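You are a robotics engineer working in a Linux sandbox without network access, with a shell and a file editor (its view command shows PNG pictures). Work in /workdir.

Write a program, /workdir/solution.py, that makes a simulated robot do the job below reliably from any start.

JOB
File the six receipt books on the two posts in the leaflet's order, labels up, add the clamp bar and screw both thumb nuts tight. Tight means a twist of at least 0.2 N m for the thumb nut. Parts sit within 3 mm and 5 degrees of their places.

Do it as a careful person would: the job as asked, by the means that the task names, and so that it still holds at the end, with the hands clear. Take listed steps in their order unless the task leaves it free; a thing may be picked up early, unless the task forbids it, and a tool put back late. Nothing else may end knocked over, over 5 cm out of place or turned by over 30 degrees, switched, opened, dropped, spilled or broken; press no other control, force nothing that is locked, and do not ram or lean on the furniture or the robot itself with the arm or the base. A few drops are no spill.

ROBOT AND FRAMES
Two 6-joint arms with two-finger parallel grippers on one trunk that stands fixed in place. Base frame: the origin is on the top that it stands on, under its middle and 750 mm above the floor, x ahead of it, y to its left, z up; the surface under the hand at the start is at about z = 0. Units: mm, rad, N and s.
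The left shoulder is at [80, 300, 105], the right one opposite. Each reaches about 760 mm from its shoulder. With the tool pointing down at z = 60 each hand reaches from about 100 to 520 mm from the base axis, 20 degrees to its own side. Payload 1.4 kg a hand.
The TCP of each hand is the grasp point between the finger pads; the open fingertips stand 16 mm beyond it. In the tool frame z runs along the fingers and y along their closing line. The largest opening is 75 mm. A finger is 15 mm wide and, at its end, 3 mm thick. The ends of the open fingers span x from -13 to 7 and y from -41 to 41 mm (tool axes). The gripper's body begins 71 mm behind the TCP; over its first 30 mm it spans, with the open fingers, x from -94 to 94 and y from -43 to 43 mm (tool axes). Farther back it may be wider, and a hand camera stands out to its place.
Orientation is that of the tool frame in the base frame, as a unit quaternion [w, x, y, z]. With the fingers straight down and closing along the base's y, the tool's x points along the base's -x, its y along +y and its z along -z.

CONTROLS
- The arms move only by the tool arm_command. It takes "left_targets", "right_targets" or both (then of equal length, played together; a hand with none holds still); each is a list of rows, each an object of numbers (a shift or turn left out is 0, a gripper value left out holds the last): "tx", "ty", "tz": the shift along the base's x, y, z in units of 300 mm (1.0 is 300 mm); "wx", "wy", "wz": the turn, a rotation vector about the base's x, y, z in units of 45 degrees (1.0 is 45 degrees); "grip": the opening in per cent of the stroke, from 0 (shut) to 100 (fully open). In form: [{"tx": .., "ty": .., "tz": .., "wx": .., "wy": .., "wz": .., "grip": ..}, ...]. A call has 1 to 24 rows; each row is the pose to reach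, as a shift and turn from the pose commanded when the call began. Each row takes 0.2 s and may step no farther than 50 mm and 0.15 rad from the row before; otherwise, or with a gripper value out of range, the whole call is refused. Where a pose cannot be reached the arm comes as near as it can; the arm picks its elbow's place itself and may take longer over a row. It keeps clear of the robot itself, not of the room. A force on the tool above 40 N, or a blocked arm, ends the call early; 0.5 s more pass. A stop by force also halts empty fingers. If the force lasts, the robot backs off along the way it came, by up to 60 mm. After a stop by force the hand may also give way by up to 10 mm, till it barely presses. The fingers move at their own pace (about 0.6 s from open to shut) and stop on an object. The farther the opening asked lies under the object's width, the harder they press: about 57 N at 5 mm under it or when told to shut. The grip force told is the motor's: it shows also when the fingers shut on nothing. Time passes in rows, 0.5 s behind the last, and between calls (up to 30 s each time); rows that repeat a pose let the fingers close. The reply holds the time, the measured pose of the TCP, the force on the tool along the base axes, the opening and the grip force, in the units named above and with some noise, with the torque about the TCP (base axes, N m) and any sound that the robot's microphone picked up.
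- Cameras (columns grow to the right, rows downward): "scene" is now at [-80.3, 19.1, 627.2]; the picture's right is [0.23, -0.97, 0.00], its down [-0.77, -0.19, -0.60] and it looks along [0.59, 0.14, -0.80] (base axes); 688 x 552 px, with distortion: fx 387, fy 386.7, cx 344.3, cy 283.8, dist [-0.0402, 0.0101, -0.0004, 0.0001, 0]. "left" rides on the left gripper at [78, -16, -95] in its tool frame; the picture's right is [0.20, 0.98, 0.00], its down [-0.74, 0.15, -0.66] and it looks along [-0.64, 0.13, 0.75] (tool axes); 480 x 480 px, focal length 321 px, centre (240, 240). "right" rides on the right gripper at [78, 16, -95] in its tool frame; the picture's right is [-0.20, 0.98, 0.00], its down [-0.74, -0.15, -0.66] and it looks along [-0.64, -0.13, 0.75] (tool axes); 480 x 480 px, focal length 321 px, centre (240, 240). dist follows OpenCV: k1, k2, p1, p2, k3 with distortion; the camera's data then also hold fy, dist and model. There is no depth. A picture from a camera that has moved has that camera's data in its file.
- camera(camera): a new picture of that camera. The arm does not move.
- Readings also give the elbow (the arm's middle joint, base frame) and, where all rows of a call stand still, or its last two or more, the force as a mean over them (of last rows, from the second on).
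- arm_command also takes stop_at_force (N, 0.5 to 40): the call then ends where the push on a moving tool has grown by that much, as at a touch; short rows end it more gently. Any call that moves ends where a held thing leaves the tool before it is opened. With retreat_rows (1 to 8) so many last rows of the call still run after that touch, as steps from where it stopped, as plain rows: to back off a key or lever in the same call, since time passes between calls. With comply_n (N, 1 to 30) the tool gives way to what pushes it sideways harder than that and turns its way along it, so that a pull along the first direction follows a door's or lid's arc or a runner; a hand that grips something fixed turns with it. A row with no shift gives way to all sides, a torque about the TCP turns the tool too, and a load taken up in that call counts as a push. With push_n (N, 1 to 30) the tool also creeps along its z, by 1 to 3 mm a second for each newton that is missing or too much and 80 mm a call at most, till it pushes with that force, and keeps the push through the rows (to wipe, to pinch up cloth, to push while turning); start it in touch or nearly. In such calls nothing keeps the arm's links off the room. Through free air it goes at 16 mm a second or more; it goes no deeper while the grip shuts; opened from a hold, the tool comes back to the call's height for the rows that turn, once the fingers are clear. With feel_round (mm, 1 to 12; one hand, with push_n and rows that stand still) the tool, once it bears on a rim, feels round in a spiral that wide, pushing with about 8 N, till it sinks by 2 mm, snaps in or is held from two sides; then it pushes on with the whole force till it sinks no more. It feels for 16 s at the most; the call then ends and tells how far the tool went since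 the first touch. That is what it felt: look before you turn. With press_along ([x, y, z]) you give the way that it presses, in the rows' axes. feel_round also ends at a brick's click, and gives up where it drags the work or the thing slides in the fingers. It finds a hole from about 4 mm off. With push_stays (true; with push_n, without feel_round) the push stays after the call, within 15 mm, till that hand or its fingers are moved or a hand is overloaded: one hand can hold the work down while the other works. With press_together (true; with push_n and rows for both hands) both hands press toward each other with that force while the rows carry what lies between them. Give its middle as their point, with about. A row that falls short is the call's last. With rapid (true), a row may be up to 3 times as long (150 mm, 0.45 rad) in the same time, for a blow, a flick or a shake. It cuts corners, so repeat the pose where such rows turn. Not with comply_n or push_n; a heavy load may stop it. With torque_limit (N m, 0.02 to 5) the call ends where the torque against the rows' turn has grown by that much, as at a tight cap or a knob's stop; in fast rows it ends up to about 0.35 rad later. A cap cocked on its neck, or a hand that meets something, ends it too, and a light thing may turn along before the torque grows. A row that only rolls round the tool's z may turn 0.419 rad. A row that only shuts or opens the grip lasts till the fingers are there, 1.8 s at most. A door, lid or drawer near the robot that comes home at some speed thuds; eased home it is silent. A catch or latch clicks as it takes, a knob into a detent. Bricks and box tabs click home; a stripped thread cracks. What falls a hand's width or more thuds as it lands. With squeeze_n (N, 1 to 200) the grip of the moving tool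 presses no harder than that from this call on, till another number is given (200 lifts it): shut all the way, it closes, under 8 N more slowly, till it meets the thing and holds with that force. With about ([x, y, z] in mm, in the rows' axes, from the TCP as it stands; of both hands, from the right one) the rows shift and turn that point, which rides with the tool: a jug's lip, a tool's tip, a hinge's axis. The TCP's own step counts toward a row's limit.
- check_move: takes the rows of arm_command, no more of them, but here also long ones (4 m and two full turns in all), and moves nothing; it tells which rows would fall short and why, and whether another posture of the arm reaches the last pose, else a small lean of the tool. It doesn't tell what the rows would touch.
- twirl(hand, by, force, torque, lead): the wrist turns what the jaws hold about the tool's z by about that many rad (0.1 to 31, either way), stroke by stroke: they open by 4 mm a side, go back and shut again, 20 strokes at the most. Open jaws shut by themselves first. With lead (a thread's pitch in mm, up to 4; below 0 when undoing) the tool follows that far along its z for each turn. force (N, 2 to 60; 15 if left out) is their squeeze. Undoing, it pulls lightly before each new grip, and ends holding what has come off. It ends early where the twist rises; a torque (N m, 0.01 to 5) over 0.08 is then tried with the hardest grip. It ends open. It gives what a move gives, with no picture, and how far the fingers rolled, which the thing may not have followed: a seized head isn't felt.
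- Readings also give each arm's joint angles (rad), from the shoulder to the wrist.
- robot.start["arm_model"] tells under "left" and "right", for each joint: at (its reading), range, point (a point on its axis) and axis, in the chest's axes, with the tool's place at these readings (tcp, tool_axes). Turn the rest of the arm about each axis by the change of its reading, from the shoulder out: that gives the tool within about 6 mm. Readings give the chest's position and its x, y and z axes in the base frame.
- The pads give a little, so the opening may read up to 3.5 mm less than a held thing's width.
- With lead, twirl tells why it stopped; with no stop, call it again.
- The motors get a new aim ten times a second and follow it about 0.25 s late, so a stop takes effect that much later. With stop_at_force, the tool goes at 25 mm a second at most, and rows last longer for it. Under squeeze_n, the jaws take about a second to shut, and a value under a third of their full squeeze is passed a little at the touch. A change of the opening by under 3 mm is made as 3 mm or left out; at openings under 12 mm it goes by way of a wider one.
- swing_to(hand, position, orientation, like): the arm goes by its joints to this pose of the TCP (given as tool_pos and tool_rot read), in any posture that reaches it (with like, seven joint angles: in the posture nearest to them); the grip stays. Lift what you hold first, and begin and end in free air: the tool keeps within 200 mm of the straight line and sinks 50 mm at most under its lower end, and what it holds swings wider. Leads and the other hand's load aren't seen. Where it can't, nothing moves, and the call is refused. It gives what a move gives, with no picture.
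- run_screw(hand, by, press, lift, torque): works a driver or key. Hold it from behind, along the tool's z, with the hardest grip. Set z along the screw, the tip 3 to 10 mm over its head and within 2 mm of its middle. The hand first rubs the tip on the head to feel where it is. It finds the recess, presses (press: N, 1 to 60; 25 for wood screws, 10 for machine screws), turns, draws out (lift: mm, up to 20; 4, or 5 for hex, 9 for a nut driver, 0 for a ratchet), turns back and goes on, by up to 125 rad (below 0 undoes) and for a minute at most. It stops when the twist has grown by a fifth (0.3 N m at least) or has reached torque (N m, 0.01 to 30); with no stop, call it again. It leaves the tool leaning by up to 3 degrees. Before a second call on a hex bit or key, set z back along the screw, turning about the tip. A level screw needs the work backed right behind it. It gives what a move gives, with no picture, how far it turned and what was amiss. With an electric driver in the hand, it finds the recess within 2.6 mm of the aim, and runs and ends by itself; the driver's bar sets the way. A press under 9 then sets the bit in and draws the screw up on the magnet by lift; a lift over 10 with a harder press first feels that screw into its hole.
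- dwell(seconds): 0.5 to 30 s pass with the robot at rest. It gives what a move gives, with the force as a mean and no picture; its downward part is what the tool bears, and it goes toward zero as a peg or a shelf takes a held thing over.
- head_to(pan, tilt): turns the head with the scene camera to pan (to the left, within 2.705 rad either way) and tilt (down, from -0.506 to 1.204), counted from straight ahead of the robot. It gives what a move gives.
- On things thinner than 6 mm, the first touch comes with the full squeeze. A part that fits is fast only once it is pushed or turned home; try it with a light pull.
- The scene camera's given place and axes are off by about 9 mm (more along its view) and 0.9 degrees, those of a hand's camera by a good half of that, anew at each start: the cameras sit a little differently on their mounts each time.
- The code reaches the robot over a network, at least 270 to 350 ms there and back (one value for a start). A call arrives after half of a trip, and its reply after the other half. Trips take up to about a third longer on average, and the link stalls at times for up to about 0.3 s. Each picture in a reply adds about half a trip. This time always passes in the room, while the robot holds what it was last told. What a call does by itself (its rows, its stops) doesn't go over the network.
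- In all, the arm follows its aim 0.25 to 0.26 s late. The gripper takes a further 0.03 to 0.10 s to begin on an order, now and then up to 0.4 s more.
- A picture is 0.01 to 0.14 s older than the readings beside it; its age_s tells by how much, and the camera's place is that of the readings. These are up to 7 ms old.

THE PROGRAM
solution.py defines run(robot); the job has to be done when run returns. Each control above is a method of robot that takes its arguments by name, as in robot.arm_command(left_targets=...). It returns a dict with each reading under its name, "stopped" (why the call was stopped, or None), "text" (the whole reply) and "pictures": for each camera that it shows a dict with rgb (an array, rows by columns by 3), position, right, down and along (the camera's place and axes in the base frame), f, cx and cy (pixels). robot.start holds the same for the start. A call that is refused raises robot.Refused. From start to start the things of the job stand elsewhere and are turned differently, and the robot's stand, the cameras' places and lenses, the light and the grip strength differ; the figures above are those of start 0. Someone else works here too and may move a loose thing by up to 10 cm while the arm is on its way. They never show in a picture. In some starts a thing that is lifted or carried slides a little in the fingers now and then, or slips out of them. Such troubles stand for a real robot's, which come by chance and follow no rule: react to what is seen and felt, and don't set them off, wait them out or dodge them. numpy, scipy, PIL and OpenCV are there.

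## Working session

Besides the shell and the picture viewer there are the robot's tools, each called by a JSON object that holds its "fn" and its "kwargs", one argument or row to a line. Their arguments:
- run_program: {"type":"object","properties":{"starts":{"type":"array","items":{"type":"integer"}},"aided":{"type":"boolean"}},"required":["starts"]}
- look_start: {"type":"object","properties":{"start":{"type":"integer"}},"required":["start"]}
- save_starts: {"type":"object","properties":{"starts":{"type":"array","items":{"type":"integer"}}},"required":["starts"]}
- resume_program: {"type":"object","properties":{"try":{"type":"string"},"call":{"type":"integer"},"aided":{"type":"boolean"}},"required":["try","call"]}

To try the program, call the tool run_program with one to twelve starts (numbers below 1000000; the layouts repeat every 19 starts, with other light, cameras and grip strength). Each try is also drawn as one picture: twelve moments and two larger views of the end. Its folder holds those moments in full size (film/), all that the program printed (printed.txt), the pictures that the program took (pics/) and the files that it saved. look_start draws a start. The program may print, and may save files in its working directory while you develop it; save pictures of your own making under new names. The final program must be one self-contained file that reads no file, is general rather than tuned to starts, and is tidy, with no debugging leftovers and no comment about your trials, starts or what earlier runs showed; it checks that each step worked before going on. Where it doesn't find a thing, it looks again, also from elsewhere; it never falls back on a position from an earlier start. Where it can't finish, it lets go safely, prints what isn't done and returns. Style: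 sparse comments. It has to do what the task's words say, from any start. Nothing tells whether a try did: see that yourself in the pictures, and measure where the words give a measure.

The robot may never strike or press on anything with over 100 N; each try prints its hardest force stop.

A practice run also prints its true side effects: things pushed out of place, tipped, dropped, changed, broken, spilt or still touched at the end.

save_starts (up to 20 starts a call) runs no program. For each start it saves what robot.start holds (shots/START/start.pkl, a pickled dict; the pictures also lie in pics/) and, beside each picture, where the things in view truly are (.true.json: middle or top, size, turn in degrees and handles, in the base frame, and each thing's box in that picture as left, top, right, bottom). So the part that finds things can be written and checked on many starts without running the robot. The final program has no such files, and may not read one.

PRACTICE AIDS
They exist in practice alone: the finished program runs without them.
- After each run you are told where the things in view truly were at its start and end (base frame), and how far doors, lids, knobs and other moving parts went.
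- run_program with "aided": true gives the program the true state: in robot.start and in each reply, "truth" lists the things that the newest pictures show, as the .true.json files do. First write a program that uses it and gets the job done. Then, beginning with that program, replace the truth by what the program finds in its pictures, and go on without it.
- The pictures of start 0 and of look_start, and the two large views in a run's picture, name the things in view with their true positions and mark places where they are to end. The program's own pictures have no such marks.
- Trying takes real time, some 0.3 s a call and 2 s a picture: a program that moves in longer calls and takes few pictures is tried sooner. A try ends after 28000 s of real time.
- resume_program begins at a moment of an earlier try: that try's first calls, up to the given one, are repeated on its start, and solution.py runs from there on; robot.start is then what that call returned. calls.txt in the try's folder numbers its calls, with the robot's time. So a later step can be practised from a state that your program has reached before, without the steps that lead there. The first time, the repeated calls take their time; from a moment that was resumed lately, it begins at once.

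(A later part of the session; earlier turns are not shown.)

```bash
cd /workdir; for d in runs/02[4-9]_* runs/030_*; do s=${d##*start}; l=$((s%19)); if [ $l = 7 -o $l = 11 ]; then echo "== $d layout $l"; sed -n '/CHECKPOINT.*June/,/CHECKPOINT.*clamp/p' $d/debug.txt | grep -v "^        " | cut -c1-170 | grep -v "peck\|posts\|base \|shift"; fi; done | head -150
```

```text
== runs/025_start197 layout 7
 222  493.6 CHECKPOINT 222 June book
 229  513.5    examine clamp bar [506.88 130.11  14.  ] 
 232  523.2 clamp bar (504.2,133.0,8.4) yaw 71.2 up [ 53.47 -18.2 ] left 7.1 [-32.    15.39  -5.82] [ 0.   -0.95  0.31] RELAY
 235  531.6    refit clamp bar 0.91 124 [  7.1  14.1 -20.5  -4.  -13.1   0.3]
 237  533.8    refit clamp bar 0.51 130 [ 1.  -3.1  6.1  4.5  6.4  0.9]
 241  544.2    at grasp [ -9.    4.9 -12.5   1.5   2.4  -0.2]
 242  545.9    opening 3.0 48.4
 244  547.6    hold 0.92 46 [12.   0.2  8.7 -0.3  0.2  0.3] 3.0 48.8
 248  559.0    laid (220.0,7.8,6.2) yaw -0.6 up [ -0.13 -37.03] [ 2.8 -2.6 -0.3 -1.  -0.5 -0.3] [-0.8  0.5  1.7]
 257  581.2    examine clamp bar [222.71  -2.88  12.  ] 
 257  581.2 clamp bar (220.9,5.7,2.4) yaw -0.3 up [ 0.15 -0.3 ] right 3.8 [-8.    0.   24.86] [ 0.5   0.   -0.87] direct
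 260  585.9    refit clamp bar 0.82 131 [ 2.   1.  -0.7  1.1 -0.2  0.2]
 262  587.8    refit clamp bar 0.8 129 [ 0.7 -0.5  0.4 -0.4  0.1 -0.3]
 266  597.6    at grasp [ 0.4  0.5  2.1  0.5 -0.3  0.2]
 267  599.3    opening 12.4 36.9
 269  601.0    hold 0.73 63 [ 0.  -0.4 -1.6 -1.1 -0.3  0.3] 12.4 36.9
 272  610.1    hold 0.68 67 [ 2.5  0.2 -0.1 -0.4  1.   1.2] 12.4 35.8
 277  624.8    hold 0.74 68 [-0.2 -0.4  0.5  1.2  0.  -0.5] 12.4 35.8
 277  624.8       sunk [ -0.54  -0.35 -10.12] [ -0.54  -0.45 -10.03]
 278  626.9    down [-0.9  1.6  1.1  0.   0.5 -0.1] [6.  7.  5.1]
 281  629.9    seated 0.74 [ 0.5 -0.5  0.3 -0.5 -0.8  0.9]
 281  629.9 CHECKPOINT 281 clamp bar
== runs/025_start201 layout 11
== runs/026_start235 layout 7
== runs/026_start239 layout 11
== runs/027_start254 layout 7
 195  419.4 CHECKPOINT 195 June book
 202  438.0    examine clamp bar [507.47 130.45  14.  ] 
 216  452.1 clamp bar (503.9,132.4,8.8) yaw 71.2 up [ 53.23 -18.05] left 7.1 [-32.    15.39  -5.82] [ 0.   -0.95  0.31] RELAY
 219  464.2    refit clamp bar 0.82 110 [-1.3  2.9 -0.4  0.6  0.8  0.4]
 221  465.9    refit clamp bar 0.95 112 [ 0.5  1.1 -1.9  0.8 -2.  -0.1]
 225  475.8    at grasp [0.3 0.7 1.8 0.  0.1 0.2]
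 226  477.2    opening 3.4 46.2
 228  478.8    hold 1.0 25 [-1.7  0.1 -0.1  0.4  0.   1. ] 3.4 46.2 0.0
 232  489.5    laid (220.1,7.7,6.4) yaw -1.4 up [ -0.36 -36.54] [ 0.6 -2.6 -0.9 -0.8 -0.9 -0.4] [-0.8  0.3  1.2]
 241  510.9    examine clamp bar [220.51  -2.87  13.19] 
 241  510.9 clamp bar (220.4,6.7,2.7) yaw -2.5 up [0.46 0.67] right 3.8 [-8.    0.   24.86] [ 0.5   0.   -0.87] direct
 244  519.9    refit clamp bar 0.87 131 [ 0.5  1.3  0.6  0.3 -0.4  0.2]
 246  521.6    refit clamp bar 0.76 129 [ 2.3 -1.2 -0.6 -1.5 -0.  -0.3]
 250  531.5    at grasp [0.3 0.3 0.5 0.1 0.1 0.1]
 251  532.9    opening 12.3 36.6
 253  534.5    hold 0.75 63 [ 1.3  0.1 -2.8 -2.3 -1.2  0.9] 12.3 36.6 0.0
 256  543.8    hold 0.79 62 [-0.8  0.   0.5 -0.2 -0.7 -0.3] 12.3 36.0 0.0
 260  553.0    hold 0.74 62 [ 0.7 -0.1 -0.1 -0.1  1.   0.7] 12.3 35.7 0.0
 260  553.0       sunk [  0.33   1.3  -12.99] [  0.32   0.5  -13.76]
 261  554.7    down [-0.6 -0.9  1.  -0.2  0.3 -0.2] [2.4 1.4 3.3]
 264  557.5    seated 0.69 [-1.1 -0.6 -1.6  0.1  0.6 -0.1]
 264  557.5 CHECKPOINT 264 clamp bar
== runs/027_start258 layout 11
 230  516.8 CHECKPOINT 230 June book
 235  528.7    examine clamp bar [356.6  274.75  14.  ] 
 237  539.6 clamp bar (372.0,289.9,9.7) yaw -0.9 up [ -0.89 -55.9 ] left 5.6 [-32.    15.39  -5.82] [ 0.   -0.95  0.31] RELAY
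 239  543.4    refit clamp bar 0.85 106 [-10.5  -2.2   1.9 -12.8  -1.2  -0.1]
 241  545.7    refit clamp bar 0.75 110 [ 2.5  0.3 -1.8  1.   0.9  0.3]
 245  555.5    at grasp [-0.9 -0.1 -2.6 -0.1  0.4 -0.2]
 246  557.0    opening 3.6 37.3
 248  558.6    hold 0.8 17 [-9.2  0.1  2.4 -0.6 -0.5  0.4] 3.6 37.2 0.0
 252  570.7    laid (240.0,67.8,5.9) yaw -0.1 up [ -0.15 -37.29] [ 2.3 -1.9 -1.2 -0.6 -0.4 -0.1] [-1.1  0.4  3.7]
 258  580.3    examine clamp bar [242.27  58.03  12.05] 
 258  580.3 clamp bar (239.0,69.3,0.4) yaw 178.8 up [-0.39 -1.81] left 2.2 [ 0.   0.  24.5] [ 0.  0. -1.] direct
 260  592.6    refit clamp bar 0.87 140 [ 1.4  1.3 -0.5  0.5  0.2  0.2]
 262  594.6    refit clamp bar 0.89 140 [ 0.3 -0.3 -0.2  0.6  0.  -0.1]
 266  604.5    at grasp [ 0.  -0.5  0.6 -0.  -0.1 -0.1]
 267  606.5    opening 12.3 31.2
 269  608.1    hold 0.77 75 [ 0.4  0.3 -1.   0.9 -0.6  0.2] 12.3 31.4 0.0
 272  618.0    hold 0.79 73 [ 0.1  0.1  0.  -3.9  0.4  0.1] 12.3 31.8 0.0
 278  634.3    hold 0.79 73 [ 0.6 -0.1 -0.6  0.6  1.7 -0.5] 12.3 31.6 0.0
 278  634.3       sunk [ -0.42   0.39 -16.06] [ -0.44   0.53 -14.19]
 279  636.4    down [ 1.  -0.1 -1.   0.3 -0.8  0.2] [3.5 0.1 1.8]
 282  638.9    seated 0.78 [ 0.1  0.3 -1.9  2.3  0.5  0.2]
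 282  638.9 CHECKPOINT 282 clamp bar
== runs/029_start273 layout 7
 254  562.4 CHECKPOINT 254 June book
 261  582.0    examine clamp bar [492.25 132.49   7.27] 
 275  596.1 clamp bar (504.0,132.6,7.5) yaw 71.3 up [ 53.56 -18.03] left 7.1 [-32.    15.39  -5.82] [ 0.   -0.95  0.31] RELAY
 278  608.9    refit clamp bar 0.81 110 [-1.1  2.   0.4 -1.4  1.8 -0.3]
 280  610.7    refit clamp bar 0.81 110 [ 0.3  1.5 -0.5  0.9  0.1  0.3]
 284  620.6    at grasp [ 0.5  0.   1.2 -0.  -0.2 -0.4]
 285  622.1    opening 3.3 45.3
 287  623.7    hold 0.96 28 [ 0.6  0.2  0.6  0.2 -1.6  0.6] 3.2 44.8 0.0
 291  635.1    laid (220.0,7.7,6.5) yaw 0.5 up [ -0.2 -36.7] [ 0.1 -3.3  0.2 -0.7  0.2 -0.4] [-1.6 -0.1  1.3]
 300  656.9    examine clamp bar [219.91  -3.52  12.32] 
 300  656.9 clamp bar (220.6,2.7,2.2) yaw 0.3 up [-0.34 -1.93] right 3.8 [-8.    0.   24.86] [ 0.5   0.   -0.87] direct
 303  666.7    refit clamp bar 0.82 142 [ 0.4  1.3  0.2 -0.3  0.5  0.4]
 305  668.6    refit clamp bar 0.88 131 [ 0.6 -0.6  0.4 -2.7  0.2 -0.4]
 309  678.5    at grasp [-0.4  1.2  0.2 -0.  -0.1  0.4]
 310  680.0    opening 12.3 36.9
 312  681.6    hold 0.69 61 [ 0.3 -0.1  0.2 -0.1 -0.3 -0.1] 12.3 36.5 0.0
 315  691.1    hold 0.78 62 [ 0.1 -0.1  0.  -0.  -0.3  0. ] 12.3 36.4 0.0
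 321  707.4    hold 0.66 61 [ 0.  -0.2 -0.1 -0.1 -0.1 -0.2] 12.3 36.4 0.0
 321  707.4       sunk [ -0.13  -0.2  -14.82] [ -0.13   0.01 -14.29]
 322  709.2    down [-0.1  0.2  0.  -0.3  0.2  0.2] [-1.4 -2.   0.4]
 323  713.4    shaken [ 0.5 -1.2  0.4 -0.3  0.4  0.4] [2.5 2.5 1.9]
 326  716.3    seated 0.86 [ 4.   0.5  3.3  2.5 -1.5 -0.3]
 326  716.3 CHECKPOINT 326 clamp bar
== runs/029_start277 layout 11
 207  473.9 CHECKPOINT 207 June book
 211  484.2    examine clamp bar [395.73 275.24  14.  ] 
 213  495.9 clamp bar (400.1,288.5,15.3) yaw 0.0 up [  0.24 -56.95] left 4.5 [32. 16.  2.] [ 0. -1. -0.] RELAY
 215  501.0    refit clamp bar 0.71 94 [ 7.8 -1.2 -2.   2.9 -3.6 -1.7]
 217  502.7    refit clamp bar 0.48 92 [ 0.6 -0.7 -1.7  3.9  0.6  0.8]
 221  513.2    at grasp [-0.2 -0.6  1.   0.3  0.   0.1]
 222  514.6    opening 0.0 20.0
 224  516.3    hold 0.6 76 [ 6.9 -3.4  2.3 -2.4  6.8  0.1] 0.0 19.5 0.0
 228  527.9    laid (256.0,87.0,11.0) yaw 24.7 up [ 19.24 -33.49] [-0.6 -0.3 -4.  -0.  -0.2 -0.2] [0.4 2.  5.9]
 234  538.1    examine clamp bar [259.27  79.76  12.09] 
 238  556.5    examine clamp bar [348.51 139.31  16.26] 
 241  570.1 FAILED clamp bar no hand can take it
 248  585.2    examine clamp bar [401.17 292.49  11.51] 
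 250  597.8 clamp bar (404.2,287.6,20.5) yaw -0.3 up [ -0.35 -54.02] left 5.5 [-32.    15.39  -5.82] [ 0.   -0.95  0.31] RELAY
 252  603.1    refit clamp bar 0.69 106 [-15.9   0.5   0.   -8.1  -0.1  -0.1]
 254  605.1    refit clamp bar 0.72 113 [-6.1  0.3 -2.7 -5.1 -2.8  0.2]
 258  614.8    at grasp [-0.2 -0.7  0.2 -0.1  0.2  0.4]
 259  617.3    opening 3.1 34.3
 261  618.9    hold 0.85 32 [ 5.4  0.3  5.3  3.  -6.9  0.4] 3.1 34.8 0.0
 265  630.6    laid (240.0,67.2,9.3) yaw 4.7 up [ -0.19 -34.46] [ 2.8 -1.9 -0.8 -1.  -1.  -0.6] [-0.1 -0.1  1.9]
 271  640.2    examine clamp bar [242.61  57.7   11.92] 
 271  640.2 clamp bar (236.6,63.1,0.8) yaw 179.6 up [-0.4   0.37] left 2.2 [ 0.   0.  24.5] [ 0.  0. -1.] direct
 273  653.4    refit clamp bar 0.92 140 [ 1.8  1.6 -2.   3.2 -0.9  0. ]
 275  655.1    refit clamp bar 0.93 140 [-0.1 -0.5  1.  -0.1  1.   0.1]
 279  665.1    at grasp [-0.2  0.9 -0.1  0.   0.1  0.1]
 280  667.2    opening 12.5 34.8
 282  668.9    hold 0.64 79 [ 0.2  0.4  0.1  0.1 -0.1  0.2] 12.5 34.2 0.0
 285  679.4    hold 0.76 78 [ 1.7  0.4 -1.3 -3.9  2.1 -0.1] 12.5 33.9 0.0
 290  692.7    hold 0.71 79 [-0.1 -0.2  0.1 -0.  -0.  -0.2] 12.5 34.6 0.0
 290  692.7       sunk [  0.3    0.07 -14.64] [  0.3    0.37 -14.46]
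 291  694.6    down [-0.2  0.5  0.4  0.3 -0.2  0.3] [-3.7  0.9 -0.3]
 292  698.9    shaken [ 0.2  0.3  0.3  0.1 -0.2  0.1] [-0.9  1.1  1.1]
 295  701.1    seated 0.93 [-0.3  0.4 -1.4  2.8  0.2  0. ]
 295  701.1 CHECKPOINT 295 clamp bar
== runs/030_start296 layout 11
 206  480.7 CHECKPOINT 206 June book
 211  492.9    examine clamp bar [366.63 276.12  14.  ] 
 213  506.7 clamp bar (394.1,289.7,-0.9) yaw 176.3 up [0.39 3.58] left 8.3 [ 0.   0.  24.5] [ 0.  0. -1.] RELAY
 215  513.6    refit clamp bar 0.49 119 [-12.2   1.6  -0.6  -2.1  -0.1   3. ]
 217  515.5    refit clamp bar 0.48 121 [-4.2 -1.5 -1.  -1.7  0.8 -0.1]
 221  526.1    at grasp [-1.3  1.2 -6.6  0.4  0.6 -0. ]
 222  528.6    opening 3.0 35.4
 222  528.6 FAILED clamp bar the fingers missed it
 232  550.0    examine clamp bar [377.96 291.34   9.38] 
 237  566.0 clamp bar (375.2,273.1,9.2) yaw -156.5 up [-22.73  51.82] left 4.8 [-32.  16.   2.] [ 0. -1. -0.] RELAY
 239  573.7    refit clamp bar 0.16 94 [-2.8  7.2  0.2  0.8  0.3 -2.6]
 239  573.7 FAILED clamp bar it is not where it was
 248  594.5    examine clamp bar [401.97 291.41   6.38] 
 254  618.6    examine clamp bar [371.6  284.01   7.24] 
 256  632.8 clamp bar (342.1,260.7,6.5) yaw 96.2 up [-0.32  2.03] left 7.8 [ 2.78  0.   25.09] [-0.17  0.   -0.98] RELAY
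 258  639.6    refit clamp bar 0.37 119 [  7.9 -11.5   3.9  -8.5  -5.   -4.7]
 258  639.6 FAILED clamp bar it is not where it was
 267  658.0    examine clamp bar [342.01 261.13  18.52] 
```

```bash
cd /workdir; ls runs/032_start315/pics | tail -8; tail -12 runs/032_start315/calls.txt
```

```text
344_scene.json
344_scene.png
346_left.json
346_left.png
348_left.json
348_left.png
355_left.json
355_left.png
302 664.0 s arm_command
303 664.3 s camera
304 666.0 s arm_command
305 666.4 s camera
306 668.2 s arm_command
307 669.8 s arm_command
308 673.0 s arm_command
309 676.3 s arm_command
310 677.7 s arm_command
311 679.3 s arm_command
312 679.7 s camera
313 683.3 s arm_command
```

```bash
cd /workdir; python3 dev/final.py; python3 -c "import solution"; grep -n "#" solution.py; grep -n "print\|open(\|truth\|pickle" solution.py; tail -32 solution.py; cp solution.py /tmp/final_v1.py; python3 -c "
for s in (334,330,328,331,323,325,326,336,338,340,341,329): print(s,s%19,end='; ')"
```

```text
used once: []
attrs never read: set()
unused in grasps {'T'}
undefined: set()
lines 1936 long []
430:# An outline is an array of samples: point, tangent, inward direction, and what is known of the edge there:
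431:# 1 that the part's colour ends, 2 that it ends or gets lighter, -1 that it gets darker outward, 0 nothing.
665:# Sizes in mm. Each part's frame has its origin in its underside, x along its length and z up.
1298:            # Its long edges fit anywhere along it.
1567:            # So small a thing does not show how far away it is.
1935:        print(f'Stopped - {failure}. Not done:', ', '.join(job.undone()))
                if isinstance(part, Nut):
                    self.screw(part)
                return
            except Failed as failure:
                reason = failure
        self.tight.discard(part)
        raise Failed(f'{part.name}: {reason}')

    def undone(self):
        return [part.name for part in self.parts
                if part not in (self.tight if isinstance(part, Nut) else self.base.filed)]

    def stand_back(self):
        """Lays down what the hands hold and takes them away from the work."""
        for arm in self.arms:
            self.withdraw(arm)
            for part in list(arm.held):
                with suppress(Failed):
                    self.lay_down(arm, part)
            with suppress(Failed):
                self.park(arm)


def run(robot):
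    job = Job(robot)
    try:
        job.prepare()
        for part in job.parts + job.nuts:
            job.fit(part)
    except Exception as failure:
        print(f'Stopped - {failure}. Not done:', ', '.join(job.undone()))
    job.stand_back()
334 11; 330 7; 328 5; 331 8; 323 0; 325 2; 326 3; 336 13; 338 15; 340 17; 341 18; 329 6; 
```

{"fn": "run_program", "kwargs": {
  "starts": [334,330,328,331,323,325,326,336,338,340,341,329]
}}

```text
start 334: the program ran to its end; ended at 1555 s after 598 calls; force stops 0; side effects: none; picture: runs/033_start334/film.png
truly, at the start (base frame, mm): post file base middle [383.0, 172.0, 51.0], turned -91.0 degrees; january receipt book middle [309.0, -111.0, 14.0], turned -89.0 degrees; february receipt book middle [414.0, 401.0, 14.0], turned -89.0 degrees; march receipt book middle [211.0, 343.0, 14.0], turned 178.0 degrees; april receipt book middle [224.0, -110.0, 14.0], turned -92.0 degrees; may receipt book middle [495.0, 384.0, 14.0], turned -92.0 degrees; june receipt book middle [392.0, -112.0, 14.0], turned -93.0 degrees; clamp bar middle [371.0, 278.0, 8.0], turned -1.0 degrees; thumb nut middle [455.0, -189.0, 16.0], turned 88.0 degrees; thumb nut middle [463.0, -85.0, 16.0], turned 103.0 degrees; ballpoint pen middle [321.0, -270.0, 4.0], turned -172.0 degrees; left receipt board middle [348.0, 398.0, 4.0], turned -87.0 degrees; right receipt board middle [327.0, -112.0, 4.0], turned -91.0 degrees; file cover middle [569.0, -541.0, 44.0], turned to -0.0 degrees (shut 0.0, open 178.0); lever arch file middle [570.0, -540.0, 23.0], turned 138.0 degrees; file cover middle [476.0, -616.0, 119.0], turned to -0.0 degrees (shut 0.0, open 178.0)
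truly, at the end (base frame, mm): post file base middle [383.0, 172.0, 51.0], turned -91.0 degrees; january receipt book middle [381.0, 172.0, 22.0], turned -91.0 degrees; february receipt book middle [381.0, 171.0, 33.0], turned -91.0 degrees; march receipt book middle [381.0, 172.0, 45.0], turned -91.0 degrees; april receipt book middle [381.0, 171.0, 57.0], turned -91.0 degrees; may receipt book middle [381.0, 171.0, 69.0], turned -91.0 degrees; june receipt book middle [381.0, 171.0, 81.0], turned -91.0 degrees; clamp bar middle [398.0, 171.0, 97.0], turned 89.0 degrees; thumb nut middle [398.0, 211.0, 99.0], turned -39.0 degrees; thumb nut middle [397.0, 131.0, 99.0], turned -17.0 degrees; left receipt board middle [348.0, 395.0, 4.0], turned -87.0 degrees; ballpoint pen middle [321.0, -270.0, 4.0], turned -172.0 degrees; file cover middle [476.0, -616.0, 119.0], turned to -0.0 degrees (shut 0.0, open 178.0); lever arch file middle [475.0, -615.0, 83.0], turned -144.0 degrees; file cover middle [569.0, -541.0, 44.0], turned to -0.0 degrees (shut 0.0, open 178.0); lever arch file middle [570.0, -540.0, 23.0], turned 138.0 degrees
truly, parts that move: file cover turns from 0 (shut) to 178 (open) degrees: -0 at the start, -0 to -0 on the way, -0 at the end; file cover turns from 0 (shut) to 178 (open) degrees: -0 at the start, -0 to -0 on the way, -0 at the end; file cover turns from 0 (shut) to 178 (open) degrees: -0 at the start, -0 to -0 on the way, -0 at the end

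start 330: the program ran to its end; ended at 1547 s after 601 calls; force stops 0; side effects: none; picture: runs/033_start330/film.png
truly, at the start (base frame, mm): post file base middle [438.0, -21.0, 51.0], turned 176.0 degrees; january receipt book middle [362.0, -282.0, 14.0], turned -94.0 degrees; february receipt book middle [411.0, 181.0, 14.0], turned -113.0 degrees; march receipt book middle [254.0, 242.0, 14.0], turned -110.0 degrees; april receipt book middle [277.0, -272.0, 14.0], turned -97.0 degrees; may receipt book middle [332.0, 211.0, 14.0], turned -108.0 degrees; june receipt book middle [444.0, -291.0, 14.0], turned -98.0 degrees; clamp bar middle [513.0, 130.0, 8.0], turned -109.0 degrees; thumb nut middle [511.0, -263.0, 16.0], turned -96.0 degrees; thumb nut middle [503.0, -332.0, 16.0], turned -96.0 degrees; right receipt board middle [379.0, -284.0, 4.0], turned -96.0 degrees; left receipt board middle [349.0, 205.0, 4.0], turned -111.0 degrees; ballpoint pen middle [321.0, -470.0, 4.0], turned -172.0 degrees; tape roll middle [705.0, 235.0, 24.0], turned 180.0 degrees; receipt file leaflet middle [740.0, -45.0, 133.0], turned -90.0 degrees
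truly, at the end (base frame, mm): post file base middle [438.0, -21.0, 51.0], turned 175.0 degrees; january receipt book middle [437.0, -19.0, 22.0], turned 176.0 degrees; february receipt book middle [438.0, -19.0, 33.0], turned 175.0 degrees; march receipt book middle [438.0, -19.0, 45.0], turned 176.0 degrees; april receipt book middle [437.0, -19.0, 57.0], turned 176.0 degrees; may receipt book middle [438.0, -19.0, 69.0], turned 175.0 degrees; june receipt book middle [438.0, -19.0, 81.0], turned 176.0 degrees; clamp bar middle [436.0, -35.0, 97.0], turned 175.0 degrees; thumb nut middle [397.0, -32.0, 99.0], turned 165.0 degrees; thumb nut middle [476.0, -38.0, 99.0], turned 98.0 degrees; ballpoint pen middle [321.0, -470.0, 4.0], turned -172.0 degrees; right receipt board middle [379.0, -284.0, 4.0], turned -96.0 degrees; left receipt board middle [349.0, 205.0, 4.0], turned -111.0 degrees; visitor chair middle [90.0, -416.0, -359.0], turned 90.0 degrees
truly, parts that move: file cover turns from 0 (shut) to 178 (open) degrees: -0 at the start, -0 to -0 on the way, -0 at the end

start 328: the program ran to its end; ended at 1256 s after 480 calls; force stops 0; side effects: none; picture: runs/033_start328/film.png
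truly, at the start (base frame, mm): post file base middle [349.0, -61.0, 51.0], turned -107.0 degrees; january receipt book middle [337.0, -295.0, 14.0], turned -91.0 degrees; february receipt book middle [435.0, 209.0, 14.0], turned -90.0 degrees; march receipt book middle [215.0, 262.0, 14.0], turned -63.0 degrees; april receipt book middle [252.0, -290.0, 14.0], turned -94.0 degrees; may receipt book middle [340.0, 222.0, 14.0], turned 104.0 degrees; june receipt book middle [419.0, -300.0, 14.0], turned -95.0 degrees; clamp bar middle [518.0, 180.0, 18.0], turned -90.0 degrees; thumb nut middle [491.0, -212.0, 16.0], turned 4.0 degrees; thumb nut middle [405.0, -428.0, 8.0], turned 157.0 degrees; right receipt board middle [354.0, -296.0, 4.0], turned -93.0 degrees; left receipt board middle [370.0, 206.0, 4.0], turned -88.0 degrees; ballpoint pen middle [321.0, -470.0, 4.0], turned -172.0 degrees; tape roll middle [705.0, 235.0, 24.0], turned 180.0 degrees; receipt file leaflet middle [740.0, -45.0, 133.0], turned -90.0 degrees
truly, at the end (base frame, mm): post file base middle [349.0, -61.0, 51.0], turned -107.0 degrees; january receipt book middle [347.0, -60.0, 22.0], turned -106.0 degrees; february receipt book middle [346.0, -60.0, 33.0], turned -106.0 degrees; march receipt book middle [347.0, -60.0, 45.0], turned -107.0 degrees; april receipt book middle [346.0, -61.0, 57.0], turned -107.0 degrees; may receipt book middle [346.0, -61.0, 69.0], turned -107.0 degrees; june receipt book middle [346.0, -61.0, 81.0], turned -106.0 degrees; clamp bar middle [361.0, -66.0, 97.0], turned -107.0 degrees; thumb nut middle [374.0, -27.0, 99.0], turned -75.0 degrees; thumb nut middle [351.0, -103.0, 99.0], turned 15.0 degrees; ballpoint pen middle [321.0, -470.0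, 4.0], turned -172.0 degrees; right receipt board middle [354.0, -296.0, 4.0], turned -93.0 degrees; left receipt board middle [370.0, 206.0, 4.0], turned -88.0 degrees; visitor chair middle [90.0, -416.0, -359.0], turned 90.0 degrees
truly, parts that move: file cover turns from 0 (shut) to 178 (open) degrees: -0 at the start, -0 to -0 on the way, -0 at the end; file cover turns from 0 (shut) to 178 (open) degrees: -0 at the start, -0 to -0 on the way, -0 at the end; file cover turns from 0 (shut) to 178 (open) degrees: -0 at the start, -0 to -0 on the way, -0 at the end

start 331: the program ran to its end; ended at 1835 s after 698 calls; force stops 0; side effects: none; picture: runs/033_start331/film.png
truly, at the start (base frame, mm): post file base middle [447.0, 24.0, 51.0], turned -176.0 degrees; january receipt book middle [350.0, -253.0, 14.0], turned -89.0 degrees; february receipt book middle [439.0, 235.0, 14.0], turned -89.0 degrees; march receipt book middle [230.0, 278.0, 14.0], turned -167.0 degrees; april receipt book middle [265.0, -252.0, 14.0], turned -92.0 degrees; may receipt book middle [356.0, 231.0, 14.0], turned -84.0 degrees; june receipt book middle [518.0, -165.0, 14.0], turned 83.0 degrees; clamp bar middle [504.0, 238.0, 18.0], turned -87.0 degrees; thumb nut middle [425.0, -163.0, 16.0], turned -115.0 degrees; thumb nut middle [500.0, -331.0, 16.0], turned -43.0 degrees; left receipt board middle [374.0, 232.0, 4.0], turned -87.0 degrees; right receipt board middle [367.0, -253.0, 4.0], turned -91.0 degrees; ballpoint pen middle [321.0, -420.0, 4.0], turned -172.0 degrees; tape roll middle [705.0, 285.0, 24.0], turned 180.0 degrees; file cover middle [569.0, -691.0, 44.0], turned to -0.0 degrees (shut 0.0, open 178.0); lever arch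 file middle [570.0, -690.0, 23.0], turned 138.0 degrees
truly, at the end (base frame, mm): post file base middle [447.0, 24.0, 51.0], turned -176.0 degrees; january receipt book middle [447.0, 26.0, 22.0], turned -176.0 degrees; february receipt book middle [447.0, 26.0, 33.0], turned -177.0 degrees; march receipt book middle [447.0, 26.0, 45.0], turned -176.0 degrees; april receipt book middle [447.0, 26.0, 57.0], turned -176.0 degrees; may receipt book middle [447.0, 26.0, 69.0], turned -177.0 degrees; june receipt book middle [446.0, 26.0, 81.0], turned -176.0 degrees; clamp bar middle [448.0, 10.0, 97.0], turned 4.0 degrees; thumb nut middle [488.0, 12.0, 99.0], turned 137.0 degrees; thumb nut middle [408.0, 7.0, 99.0], turned 154.0 degrees; ballpoint pen middle [321.0, -420.0, 4.0], turned -172.0 degrees; right receipt board middle [367.0, -253.0, 4.0], turned -91.0 degrees; left receipt board middle [374.0, 232.0, 4.0], turned -87.0 degrees; visitor chair middle [90.0, -366.0, -359.0], turned 90.0 degrees; file cover middle [476.0, -766.0, 119.0], turned to -0.0 degrees (shut 0.0, open 178.0); lever arch file middle [475.0, -765.0, 83.0], turned -144.0 degrees
truly, parts that move: file cover turns from 0 (shut) to 178 (open) degrees: -0 at the start, -0 to -0 on the way, -0 at the end; file cover turns from 0 (shut) to 178 (open) degrees: -0 at the start, -0 to -0 on the way, -0 at the end; file cover turns from 0 (shut) to 178 (open) degrees: -0 at the start, -0 to -0 on the way, -0 at the end

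start 323: the program ran to its end; ended at 1382 s after 551 calls; force stops 0; side effects: none; picture: runs/033_start323/film.png
truly, at the start (base frame, mm): post file base middle [280.0, 114.0, 51.0], turned -8.0 degrees; january receipt book middle [274.0, -149.0, 14.0], turned -95.0 degrees; february receipt book middle [367.0, 340.0, 14.0], turned -94.0 degrees; march receipt book middle [175.0, 306.0, 14.0], turned 102.0 degrees; april receipt book middle [190.0, -138.0, 14.0], turned -98.0 degrees; may receipt book middle [283.0, 343.0, 14.0], turned -89.0 degrees; june receipt book middle [357.0, -159.0, 14.0], turned -99.0 degrees; clamp bar middle [452.0, 255.0, 17.0], turned -69.0 degrees; thumb nut middle [337.0, -266.0, 10.0], turned -176.0 degrees; thumb nut middle [435.0, -197.0, 16.0], turned -151.0 degrees; left receipt board middle [301.0, 343.0, 4.0], turned -92.0 degrees; ballpoint pen middle [271.0, -320.0, 4.0], turned -172.0 degrees; right receipt board middle [292.0, -151.0, 4.0], turned -97.0 degrees; tape roll middle [655.0, 385.0, 24.0], turned 180.0 degrees; file cover middle [519.0, -591.0, 44.0], turned to -0.0 degrees (shut 0.0, open 178.0); lever arch file middle [520.0, -590.0, 23.0], turned 138.0 degrees
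truly, at the end (base frame, mm): post file base middle [280.0, 114.0, 51.0], turned -8.0 degrees; january receipt book middle [280.0, 113.0, 22.0], turned -8.0 degrees; february receipt book middle [280.0, 112.0, 33.0], turned -9.0 degrees; march receipt book middle [280.0, 112.0, 45.0], turned -9.0 degrees; april receipt book middle [280.0, 112.0, 57.0], turned -9.0 degrees; may receipt book middle [279.0, 112.0, 69.0], turned -9.0 degrees; june receipt book middle [280.0, 112.0, 81.0], turned -8.0 degrees; clamp bar middle [283.0, 128.0, 97.0], turned -8.0 degrees; thumb nut middle [322.0, 122.0, 99.0], turned -144.0 degrees; thumb nut middle [243.0, 134.0, 99.0], turned 70.0 degrees; ballpoint pen middle [271.0, -320.0, 4.0], turned -172.0 degrees; left receipt board middle [301.0, 343.0, 4.0], turned -92.0 degrees; file cover middle [426.0, -666.0, 119.0], turned to -0.0 degrees (shut 0.0, open 178.0); lever arch file middle [425.0, -665.0, 83.0], turned -144.0 degrees; file cover middle [519.0, -591.0, 44.0], turned to -0.0 degrees (shut 0.0, open 178.0); right receipt board middle [292.0, -151.0, 4.0], turned -97.0 degrees
truly, parts that move: file cover turns from 0 (shut) to 178 (open) degrees: -0 at the start, -0 to -0 on the way, -0 at the end; file cover turns from 0 (shut) to 178 (open) degrees: -0 at the start, -0 to -0 on the way, -0 at the end; file cover turns from 0 (shut) to 178 (open) degrees: -0 at the start, -0 to -0 on the way, -0 at the end

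start 325: the program ran to its end; ended at 1574 s after 655 calls; force stops 0; side effects: none; picture: runs/033_start325/film.png
truly, at the start (base frame, mm): post file base middle [354.0, 143.0, 51.0], turned 164.0 degrees; january receipt book middle [327.0, -161.0, 14.0], turned -93.0 degrees; february receipt book middle [361.0, 340.0, 14.0], turned -89.0 degrees; march receipt book middle [167.0, 286.0, 14.0], turned 104.0 degrees; april receipt book middle [242.0, -153.0, 14.0], turned -96.0 degrees; may receipt book middle [277.0, 336.0, 14.0], turned -84.0 degrees; june receipt book middle [408.0, -262.0, 14.0], turned -92.0 degrees; clamp bar middle [455.0, 309.0, 16.0], turned 79.0 degrees; thumb nut middle [467.0, -75.0, 16.0], turned 42.0 degrees; thumb nut middle [468.0, -224.0, 16.0], turned 162.0 degrees; left receipt board middle [296.0, 337.0, 4.0], turned -87.0 degrees; ballpoint pen middle [271.0, -320.0, 4.0], turned -172.0 degrees; right receipt board middle [344.0, -162.0, 4.0], turned -95.0 degrees; tape roll middle [655.0, 385.0, 24.0], turned 180.0 degrees; file cover middle [519.0, -591.0, 44.0], turned to -0.0 degrees (shut 0.0, open 178.0); lever arch file middle [520.0, -590.0, 23.0], turned 138.0 degrees
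truly, at the end (base frame, mm): post file base middle [354.0, 143.0, 51.0], turned 164.0 degrees; january receipt book middle [355.0, 145.0, 22.0], turned 163.0 degrees; february receipt book middle [355.0, 145.0, 33.0], turned 163.0 degrees; march receipt book middle [354.0, 145.0, 45.0], turned 163.0 degrees; april receipt book middle [355.0, 145.0, 57.0], turned 164.0 degrees; may receipt book middle [355.0, 145.0, 69.0], turned 163.0 degrees; june receipt book middle [354.0, 145.0, 81.0], turned 163.0 degrees; clamp bar middle [349.0, 129.0, 97.0], turned -16.0 degrees; thumb nut middle [388.0, 118.0, 99.0], turned -65.0 degrees; thumb nut middle [312.0, 141.0, 99.0], turned -12.0 degrees; ballpoint pen middle [271.0, -320.0, 4.0], turned -172.0 degrees; left receipt board middle [295.0, 337.0, 4.0], turned -87.0 degrees; file cover middle [426.0, -666.0, 119.0], turned to -0.0 degrees (shut 0.0, open 178.0); lever arch file middle [425.0, -665.0, 83.0], turned -144.0 degrees; file cover middle [519.0, -591.0, 44.0], turned to -0.0 degrees (shut 0.0, open 178.0); lever arch file middle [520.0, -590.0, 23.0], turned 138.0 degrees
truly, parts that move: file cover turns from 0 (shut) to 178 (open) degrees: -0 at the start, -0 to -0 on the way, -0 at the end; file cover turns from 0 (shut) to 178 (open) degrees: -0 at the start, -0 to -0 on the way, -0 at the end; file cover turns from 0 (shut) to 178 (open) degrees: -0 at the start, -0 to -0 on the way, -0 at the end

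start 326: the program ran to its end; ended at 1558 s after 612 calls; force stops 0; side effects: none; picture: runs/033_start326/film.png
truly, at the start (base frame, mm): post file base middle [363.0, 140.0, 51.0], turned 160.0 degrees; january receipt book middle [308.0, -179.0, 14.0], turned -86.0 degrees; february receipt book middle [378.0, 361.0, 14.0], turned -94.0 degrees; march receipt book middle [179.0, 276.0, 14.0], turned 107.0 degrees; april receipt book middle [223.0, -182.0, 14.0], turned -89.0 degrees; may receipt book middle [294.0, 364.0, 14.0], turned -89.0 degrees; june receipt book middle [391.0, -177.0, 14.0], turned -90.0 degrees; clamp bar middle [442.0, 358.0, 18.0], turned -92.0 degrees; thumb nut middle [448.0, -118.0, 16.0], turned 85.0 degrees; thumb nut middle [468.0, -273.0, 16.0], turned -93.0 degrees; left receipt board middle [312.0, 363.0, 4.0], turned -92.0 degrees; ballpoint pen middle [271.0, -320.0, 4.0], turned -172.0 degrees; right receipt board middle [325.0, -179.0, 4.0], turned -88.0 degrees; tape roll middle [655.0, 385.0, 24.0], turned 180.0 degrees; file cover middle [519.0, -591.0, 44.0], turned to -0.0 degrees (shut 0.0, open 178.0); receipt file leaflet middle [675.0, 107.0, 133.0], turned -91.0 degrees
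truly, at the end (base frame, mm): post file base middle [363.0, 140.0, 51.0], turned 159.0 degrees; january receipt book middle [364.0, 142.0, 22.0], turned 159.0 degrees; february receipt book middle [364.0, 142.0, 33.0], turned 159.0 degrees; march receipt book middle [364.0, 142.0, 45.0], turned 159.0 degrees; april receipt book middle [364.0, 142.0, 57.0], turned 159.0 degrees; may receipt book middle [364.0, 142.0, 69.0], turned 159.0 degrees; june receipt book middle [364.0, 142.0, 81.0], turned 159.0 degrees; clamp bar middle [357.0, 128.0, 97.0], turned 160.0 degrees; thumb nut middle [320.0, 141.0, 99.0], turned -79.0 degrees; thumb nut middle [395.0, 113.0, 99.0], turned 175.0 degrees; ballpoint pen middle [271.0, -320.0, 4.0], turned -172.0 degrees; left receipt board middle [312.0, 363.0, 4.0], turned -92.0 degrees; file cover middle [426.0, -666.0, 119.0], turned to -0.0 degrees (shut 0.0, open 178.0); lever arch file middle [425.0, -665.0, 83.0], turned -144.0 degrees; right receipt board middle [325.0, -179.0, 4.0], turned -88.0 degrees; file cover middle [519.0, -591.0, 44.0], turned to -0.0 degrees (shut 0.0, open 178.0)
truly, parts that move: file cover turns from 0 (shut) to 178 (open) degrees: -0 at the start, -0 to -0 on the way, -0 at the end; file cover turns from 0 (shut) to 178 (open) degrees: -0 at the start, -0 to -0 on the way, -0 at the end; file cover turns from 0 (shut) to 178 (open) degrees: -0 at the start, -0 to -0 on the way, -0 at the end

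start 336: the program ran to its end; ended at 1400 s after 545 calls; force stops 0; side effects: none; picture: runs/033_start336/film.png
truly, at the start (base frame, mm): post file base middle [411.0, -81.0, 51.0], turned -79.0 degrees; january receipt book middle [315.0, -323.0, 14.0], turned -81.0 degrees; february receipt book middle [486.0, 215.0, 14.0], turned -169.0 degrees; march receipt book middle [212.0, 232.0, 14.0], turned -67.0 degrees; april receipt book middle [231.0, -333.0, 14.0], turned -84.0 degrees; may receipt book middle [322.0, 207.0, 14.0], turned -87.0 degrees; june receipt book middle [398.0, -313.0, 14.0], turned -85.0 degrees; clamp bar middle [499.0, 102.0, 16.0], turned -78.0 degrees; thumb nut middle [457.0, -234.0, 16.0], turned 32.0 degrees; thumb nut middle [489.0, -382.0, 16.0], turned -71.0 degrees; right receipt board middle [332.0, -321.0, 4.0], turned -83.0 degrees; left receipt board middle [340.0, 207.0, 4.0], turned -90.0 degrees; ballpoint pen middle [321.0, -470.0, 4.0], turned -172.0 degrees; tape roll middle [705.0, 235.0, 24.0], turned 180.0 degrees; receipt file leaflet middle [740.0, -45.0, 133.0], turned -90.0 degrees
truly, at the end (base frame, mm): post file base middle [411.0, -81.0, 51.0], turned -79.0 degrees; january receipt book middle [408.0, -81.0, 22.0], turned -79.0 degrees; february receipt book middle [409.0, -82.0, 33.0], turned -79.0 degrees; march receipt book middle [409.0, -82.0, 45.0], turned -79.0 degrees; april receipt book middle [409.0, -82.0, 57.0], turned -79.0 degrees; may receipt book middle [408.0, -82.0, 69.0], turned -79.0 degrees; june receipt book middle [408.0, -81.0, 81.0], turned -79.0 degrees; clamp bar middle [424.0, -79.0, 97.0], turned -79.0 degrees; thumb nut middle [432.0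, -118.0, 99.0], turned -114.0 degrees; thumb nut middle [417.0, -39.0, 99.0], turned -149.0 degrees; ballpoint pen middle [321.0, -470.0, 4.0], turned -172.0 degrees; right receipt board middle [332.0, -321.0, 4.0], turned -83.0 degrees; left receipt board middle [340.0, 207.0, 4.0], turned -90.0 degrees; visitor chair middle [90.0, -416.0, -359.0], turned 90.0 degrees
truly, parts that move: file cover turns from 0 (shut) to 178 (open) degrees: -0 at the start, -0 to -0 on the way, -0 at the end

start 338: the program ran to its end; ended at 1740 s after 675 calls; force stops 0; side effects: none; picture: runs/033_start338/film.png
truly, at the start (base frame, mm): post file base middle [398.0, 194.0, 51.0], turned -161.0 degrees; january receipt book middle [291.0, -131.0, 14.0], turned -90.0 degrees; february receipt book middle [444.0, 412.0, 14.0], turned -91.0 degrees; march receipt book middle [224.0, 340.0, 14.0], turned -1.0 degrees; april receipt book middle [206.0, -128.0, 14.0], turned -93.0 degrees; may receipt book middle [360.0, 410.0, 14.0], turned -86.0 degrees; june receipt book middle [386.0, -85.0, 14.0], turned 101.0 degrees; clamp bar middle [508.0, 413.0, 18.0], turned -89.0 degrees; thumb nut middle [464.0, -172.0, 11.0], turned 30.0 degrees; thumb nut middle [519.0, -223.0, 8.0], turned 118.0 degrees; ballpoint pen middle [321.0, -270.0, 4.0], turned -172.0 degrees; left receipt board middle [378.0, 411.0, 4.0], turned -89.0 degrees; right receipt board middle [309.0, -132.0, 4.0], turned -92.0 degrees; file cover middle [569.0, -541.0, 44.0], turned to -0.0 degrees (shut 0.0, open 178.0); lever arch file middle [570.0, -540.0, 23.0], turned 138.0 degrees; file cover middle [476.0, -616.0, 119.0], turned to -0.0 degrees (shut 0.0, open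 178.0)
truly, at the end (base frame, mm): post file base middle [398.0, 194.0, 51.0], turned -162.0 degrees; january receipt book middle [398.0, 197.0, 22.0], turned -162.0 degrees; february receipt book middle [397.0, 197.0, 33.0], turned -162.0 degrees; march receipt book middle [398.0, 196.0, 45.0], turned -162.0 degrees; april receipt book middle [398.0, 197.0, 57.0], turned -161.0 degrees; may receipt book middle [398.0, 197.0, 69.0], turned -162.0 degrees; june receipt book middle [398.0, 196.0, 81.0], turned -162.0 degrees; clamp bar middle [402.0, 180.0, 97.0], turned -161.0 degrees; thumb nut middle [364.0, 168.0, 99.0], turned 157.0 degrees; thumb nut middle [440.0, 193.0, 99.0], turned -126.0 degrees; left receipt board middle [377.0, 409.0, 4.0], turned -89.0 degrees; ballpoint pen middle [321.0, -270.0, 4.0], turned -172.0 degrees; file cover middle [476.0, -616.0, 119.0], turned to -0.0 degrees (shut 0.0, open 178.0); lever arch file middle [475.0, -615.0, 83.0], turned -144.0 degrees; right receipt board middle [308.0, -132.0, 4.0], turned -92.0 degrees; file cover middle [569.0, -541.0, 44.0], turned to -0.0 degrees (shut 0.0, open 178.0)
truly, parts that move: file cover turns from 0 (shut) to 178 (open) degrees: -0 at the start, -0 to -0 on the way, -0 at the end; file cover turns from 0 (shut) to 178 (open) degrees: -0 at the start, -0 to -0 on the way, -0 at the end; file cover turns from 0 (shut) to 178 (open) degrees: -0 at the start, -0 to -0 on the way, -0 at the end

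start 340: the program ran to its end; ended at 1462 s after 571 calls; force stops 0; side effects: none; picture: runs/033_start340/film.png
truly, at the start (base frame, mm): post file base middle [366.0, 180.0, 51.0], turned -162.0 degrees; january receipt book middle [343.0, -120.0, 14.0], turned -88.0 degrees; february receipt book middle [416.0, 384.0, 14.0], turned -97.0 degrees; march receipt book middle [243.0, 350.0, 14.0], turned -93.0 degrees; april receipt book middle [258.0, -120.0, 14.0], turned -91.0 degrees; may receipt book middle [333.0, 392.0, 14.0], turned -92.0 degrees; june receipt book middle [435.0, -179.0, 14.0], turned 102.0 degrees; clamp bar middle [480.0, 378.0, 18.0], turned -95.0 degrees; thumb nut middle [523.0, -78.0, 12.0], turned -94.0 degrees; thumb nut middle [482.0, -12.0, 9.0], turned -9.0 degrees; ballpoint pen middle [321.0, -270.0, 4.0], turned -172.0 degrees; left receipt board middle [351.0, 391.0, 4.0], turned -95.0 degrees; right receipt board middle [360.0, -120.0, 4.0], turned -90.0 degrees; file cover middle [569.0, -541.0, 44.0], turned to -0.0 degrees (shut 0.0, open 178.0); lever arch file middle [570.0, -540.0, 23.0], turned 138.0 degrees; file cover middle [476.0, -616.0, 119.0], turned to -0.0 degrees (shut 0.0, open 178.0)
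truly, at the end (base frame, mm): post file base middle [366.0, 180.0, 51.0], turned -162.0 degrees; january receipt book middle [365.0, 182.0, 22.0], turned -162.0 degrees; february receipt book middle [366.0, 182.0, 33.0], turned -163.0 degrees; march receipt book middle [366.0, 182.0, 45.0], turned -162.0 degrees; april receipt book middle [366.0, 183.0, 57.0], turned -162.0 degrees; may receipt book middle [365.0, 182.0, 69.0], turned -163.0 degrees; june receipt book middle [366.0, 182.0, 81.0], turned -162.0 degrees; clamp bar middle [370.0, 167.0, 97.0], turned -162.0 degrees; thumb nut middle [332.0, 154.0, 99.0], turned 145.0 degrees; thumb nut middle [409.0, 179.0, 99.0], turned -57.0 degrees; left receipt board middle [351.0, 391.0, 4.0], turned -95.0 degrees; ballpoint pen middle [321.0, -270.0, 4.0], turned -172.0 degrees; file cover middle [476.0, -616.0, 119.0], turned to -0.0 degrees (shut 0.0, open 178.0); lever arch file middle [475.0, -615.0, 83.0], turned -144.0 degrees; file cover middle [569.0, -541.0, 44.0], turned to -0.0 degrees (shut 0.0, open 178.0); lever arch file middle [570.0, -540.0, 23.0], turned 138.0 degrees
truly, parts that move: file cover turns from 0 (shut) to 178 (open) degrees: -0 at the start, -0 to -0 on the way, -0 at the end; file cover turns from 0 (shut) to 178 (open) degrees: -0 at the start, -0 to -0 on the way, -0 at the end; file cover turns from 0 (shut) to 178 (open) degrees: -0 at the start, -0 to -0 on the way, -0 at the end

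start 341: the program ran to its end; ended at 1588 s after 612 calls; force stops 0; side effects: none; picture: runs/033_start341/film.png
truly, at the start (base frame, mm): post file base middle [409.0, 187.0, 51.0], turned 160.0 degrees; january receipt book middle [308.0, -117.0, 14.0], turned -91.0 degrees; february receipt book middle [455.0, 401.0, 14.0], turned -101.0 degrees; march receipt book middle [249.0, 451.0, 14.0], turned -43.0 degrees; april receipt book middle [224.0, -112.0, 14.0], turned -94.0 degrees; may receipt book middle [372.0, 415.0, 14.0], turned -96.0 degrees; june receipt book middle [448.0, -120.0, 14.0], turned 42.0 degrees; clamp bar middle [518.0, 391.0, 18.0], turned -99.0 degrees; thumb nut middle [516.0, -223.0, 8.0], turned -32.0 degrees; thumb nut middle [479.0, -11.0, 8.0], turned -130.0 degrees; ballpoint pen middle [321.0, -270.0, 4.0], turned -172.0 degrees; left receipt board middle [390.0, 412.0, 4.0], turned -99.0 degrees; right receipt board middle [326.0, -118.0, 4.0], turned -93.0 degrees; file cover middle [569.0, -541.0, 44.0], turned to -0.0 degrees (shut 0.0, open 178.0); lever arch file middle [570.0, -540.0, 23.0], turned 138.0 degrees; file cover middle [476.0, -616.0, 119.0], turned to -0.0 degrees (shut 0.0, open 178.0)
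truly, at the end (base frame, mm): post file base middle [409.0, 187.0, 51.0], turned 159.0 degrees; january receipt book middle [411.0, 189.0, 22.0], turned 160.0 degrees; february receipt book middle [411.0, 188.0, 33.0], turned 159.0 degrees; march receipt book middle [411.0, 188.0, 45.0], turned 159.0 degrees; april receipt book middle [410.0, 189.0, 57.0], turned 160.0 degrees; may receipt book middle [410.0, 189.0, 69.0], turned 159.0 degrees; june receipt book middle [410.0, 189.0, 81.0], turned 159.0 degrees; clamp bar middle [404.0, 174.0, 97.0], turned 159.0 degrees; thumb nut middle [367.0, 188.0, 99.0], turned 112.0 degrees; thumb nut middle [442.0, 160.0, 99.0], turned 123.0 degrees; left receipt board middle [390.0, 412.0, 4.0], turned -99.0 degrees; ballpoint pen middle [321.0, -270.0, 4.0], turned -172.0 degrees; file cover middle [476.0, -616.0, 119.0], turned to -0.0 degrees (shut 0.0, open 178.0); lever arch file middle [475.0, -615.0, 83.0], turned -144.0 degrees; right receipt board middle [326.0, -118.0, 4.0], turned -93.0 degrees; file cover middle [569.0, -541.0, 44.0], turned to -0.0 degrees (shut 0.0, open 178.0)
truly, parts that move: file cover turns from 0 (shut) to 178 (open) degrees: -0 at the start, -0 to -0 on the way, -0 at the end; file cover turns from 0 (shut) to 178 (open) degrees: -0 at the start, -0 to -0 on the way, -0 at the end; file cover turns from 0 (shut) to 178 (open) degrees: -0 at the start, -0 to -0 on the way, -0 at the end

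start 329: the program ran to its end; ended at 1812 s after 676 calls; force stops 0; side effects: none; picture: runs/033_start329/film.png
truly, at the start (base frame, mm): post file base middle [448.0, -25.0, 51.0], turned 19.0 degrees; january receipt book middle [339.0, -310.0, 14.0], turned -79.0 degrees; february receipt book middle [416.0, 187.0, 14.0], turned -94.0 degrees; march receipt book middle [256.0, 232.0, 14.0], turned 92.0 degrees; april receipt book middle [256.0, -324.0, 14.0], turned -82.0 degrees; may receipt book middle [332.0, 190.0, 14.0], turned -89.0 degrees; june receipt book middle [421.0, -297.0, 14.0], turned -83.0 degrees; clamp bar middle [481.0, 184.0, 18.0], turned -92.0 degrees; thumb nut middle [511.0, -276.0, 11.0], turned -3.0 degrees; thumb nut middle [515.0, -241.0, 8.0], turned 155.0 degrees; right receipt board middle [357.0, -307.0, 4.0], turned -81.0 degrees; left receipt board middle [351.0, 189.0, 4.0], turned -92.0 degrees; ballpoint pen middle [321.0, -470.0, 4.0], turned -172.0 degrees; tape roll middle [705.0, 235.0, 24.0], turned 180.0 degrees; receipt file leaflet middle [690.0, -38.0, 133.0], turned -91.0 degrees
truly, at the end (base frame, mm): post file base middle [448.0, -25.0, 51.0], turned 19.0 degrees; january receipt book middle [448.0, -28.0, 22.0], turned 19.0 degrees; february receipt book middle [449.0, -27.0, 33.0], turned 19.0 degrees; march receipt book middle [448.0, -28.0, 45.0], turned 19.0 degrees; april receipt book middle [448.0, -28.0, 57.0], turned 19.0 degrees; may receipt book middle [449.0, -28.0, 69.0], turned 19.0 degrees; june receipt book middle [448.0, -27.0, 81.0], turned 19.0 degrees; clamp bar middle [444.0, -12.0, 97.0], turned 19.0 degrees; thumb nut middle [481.0, 1.0, 99.0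], turned 152.0 degrees; thumb nut middle [405.0, -25.0, 99.0], turned -27.0 degrees; ballpoint pen middle [321.0, -470.0, 4.0], turned -172.0 degrees; right receipt board middle [357.0, -307.0, 4.0], turned -81.0 degrees; left receipt board middle [351.0, 189.0, 4.0], turned -92.0 degrees; visitor chair middle [90.0, -416.0, -359.0], turned 90.0 degrees
truly, parts that move: file cover turns from 0 (shut) to 178 (open) degrees: -0 at the start, -0 to -0 on the way, -0 at the end
```

```bash
cd /workdir; for d in runs/033_*; do echo "== $d printed: [$(cat $d/printed.txt)] "; grep -v "s \(arm_command\|camera\|check_move\|dwell\|head_to\)$" $d/calls.txt | cut -c1-190 | head -40; done | head -150; ls runs/033_start334 runs/033_start334/film
```

```text
== runs/033_start323 printed: [] 
== runs/033_start325 printed: [] 
== runs/033_start326 printed: [] 
== runs/033_start328 printed: [] 
== runs/033_start329 printed: [] 
== runs/033_start330 printed: [] 
== runs/033_start331 printed: [] 
== runs/033_start334 printed: [] 
== runs/033_start336 printed: [] 
== runs/033_start338 printed: [] 
== runs/033_start340 printed: [] 
== runs/033_start341 printed: [] 
runs/033_start334:
calls.txt
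film
film.png
pics
printed.txt
solution.py

runs/033_start334/film:
00_0s.png
01_51s.png
02_94s.png
03_167s.png
04_275s.png
05_385s.png
06_597s.png
07_745s.png
08_874s.png
09_1083s.png
10_1266s.png
11_1555s.png
```

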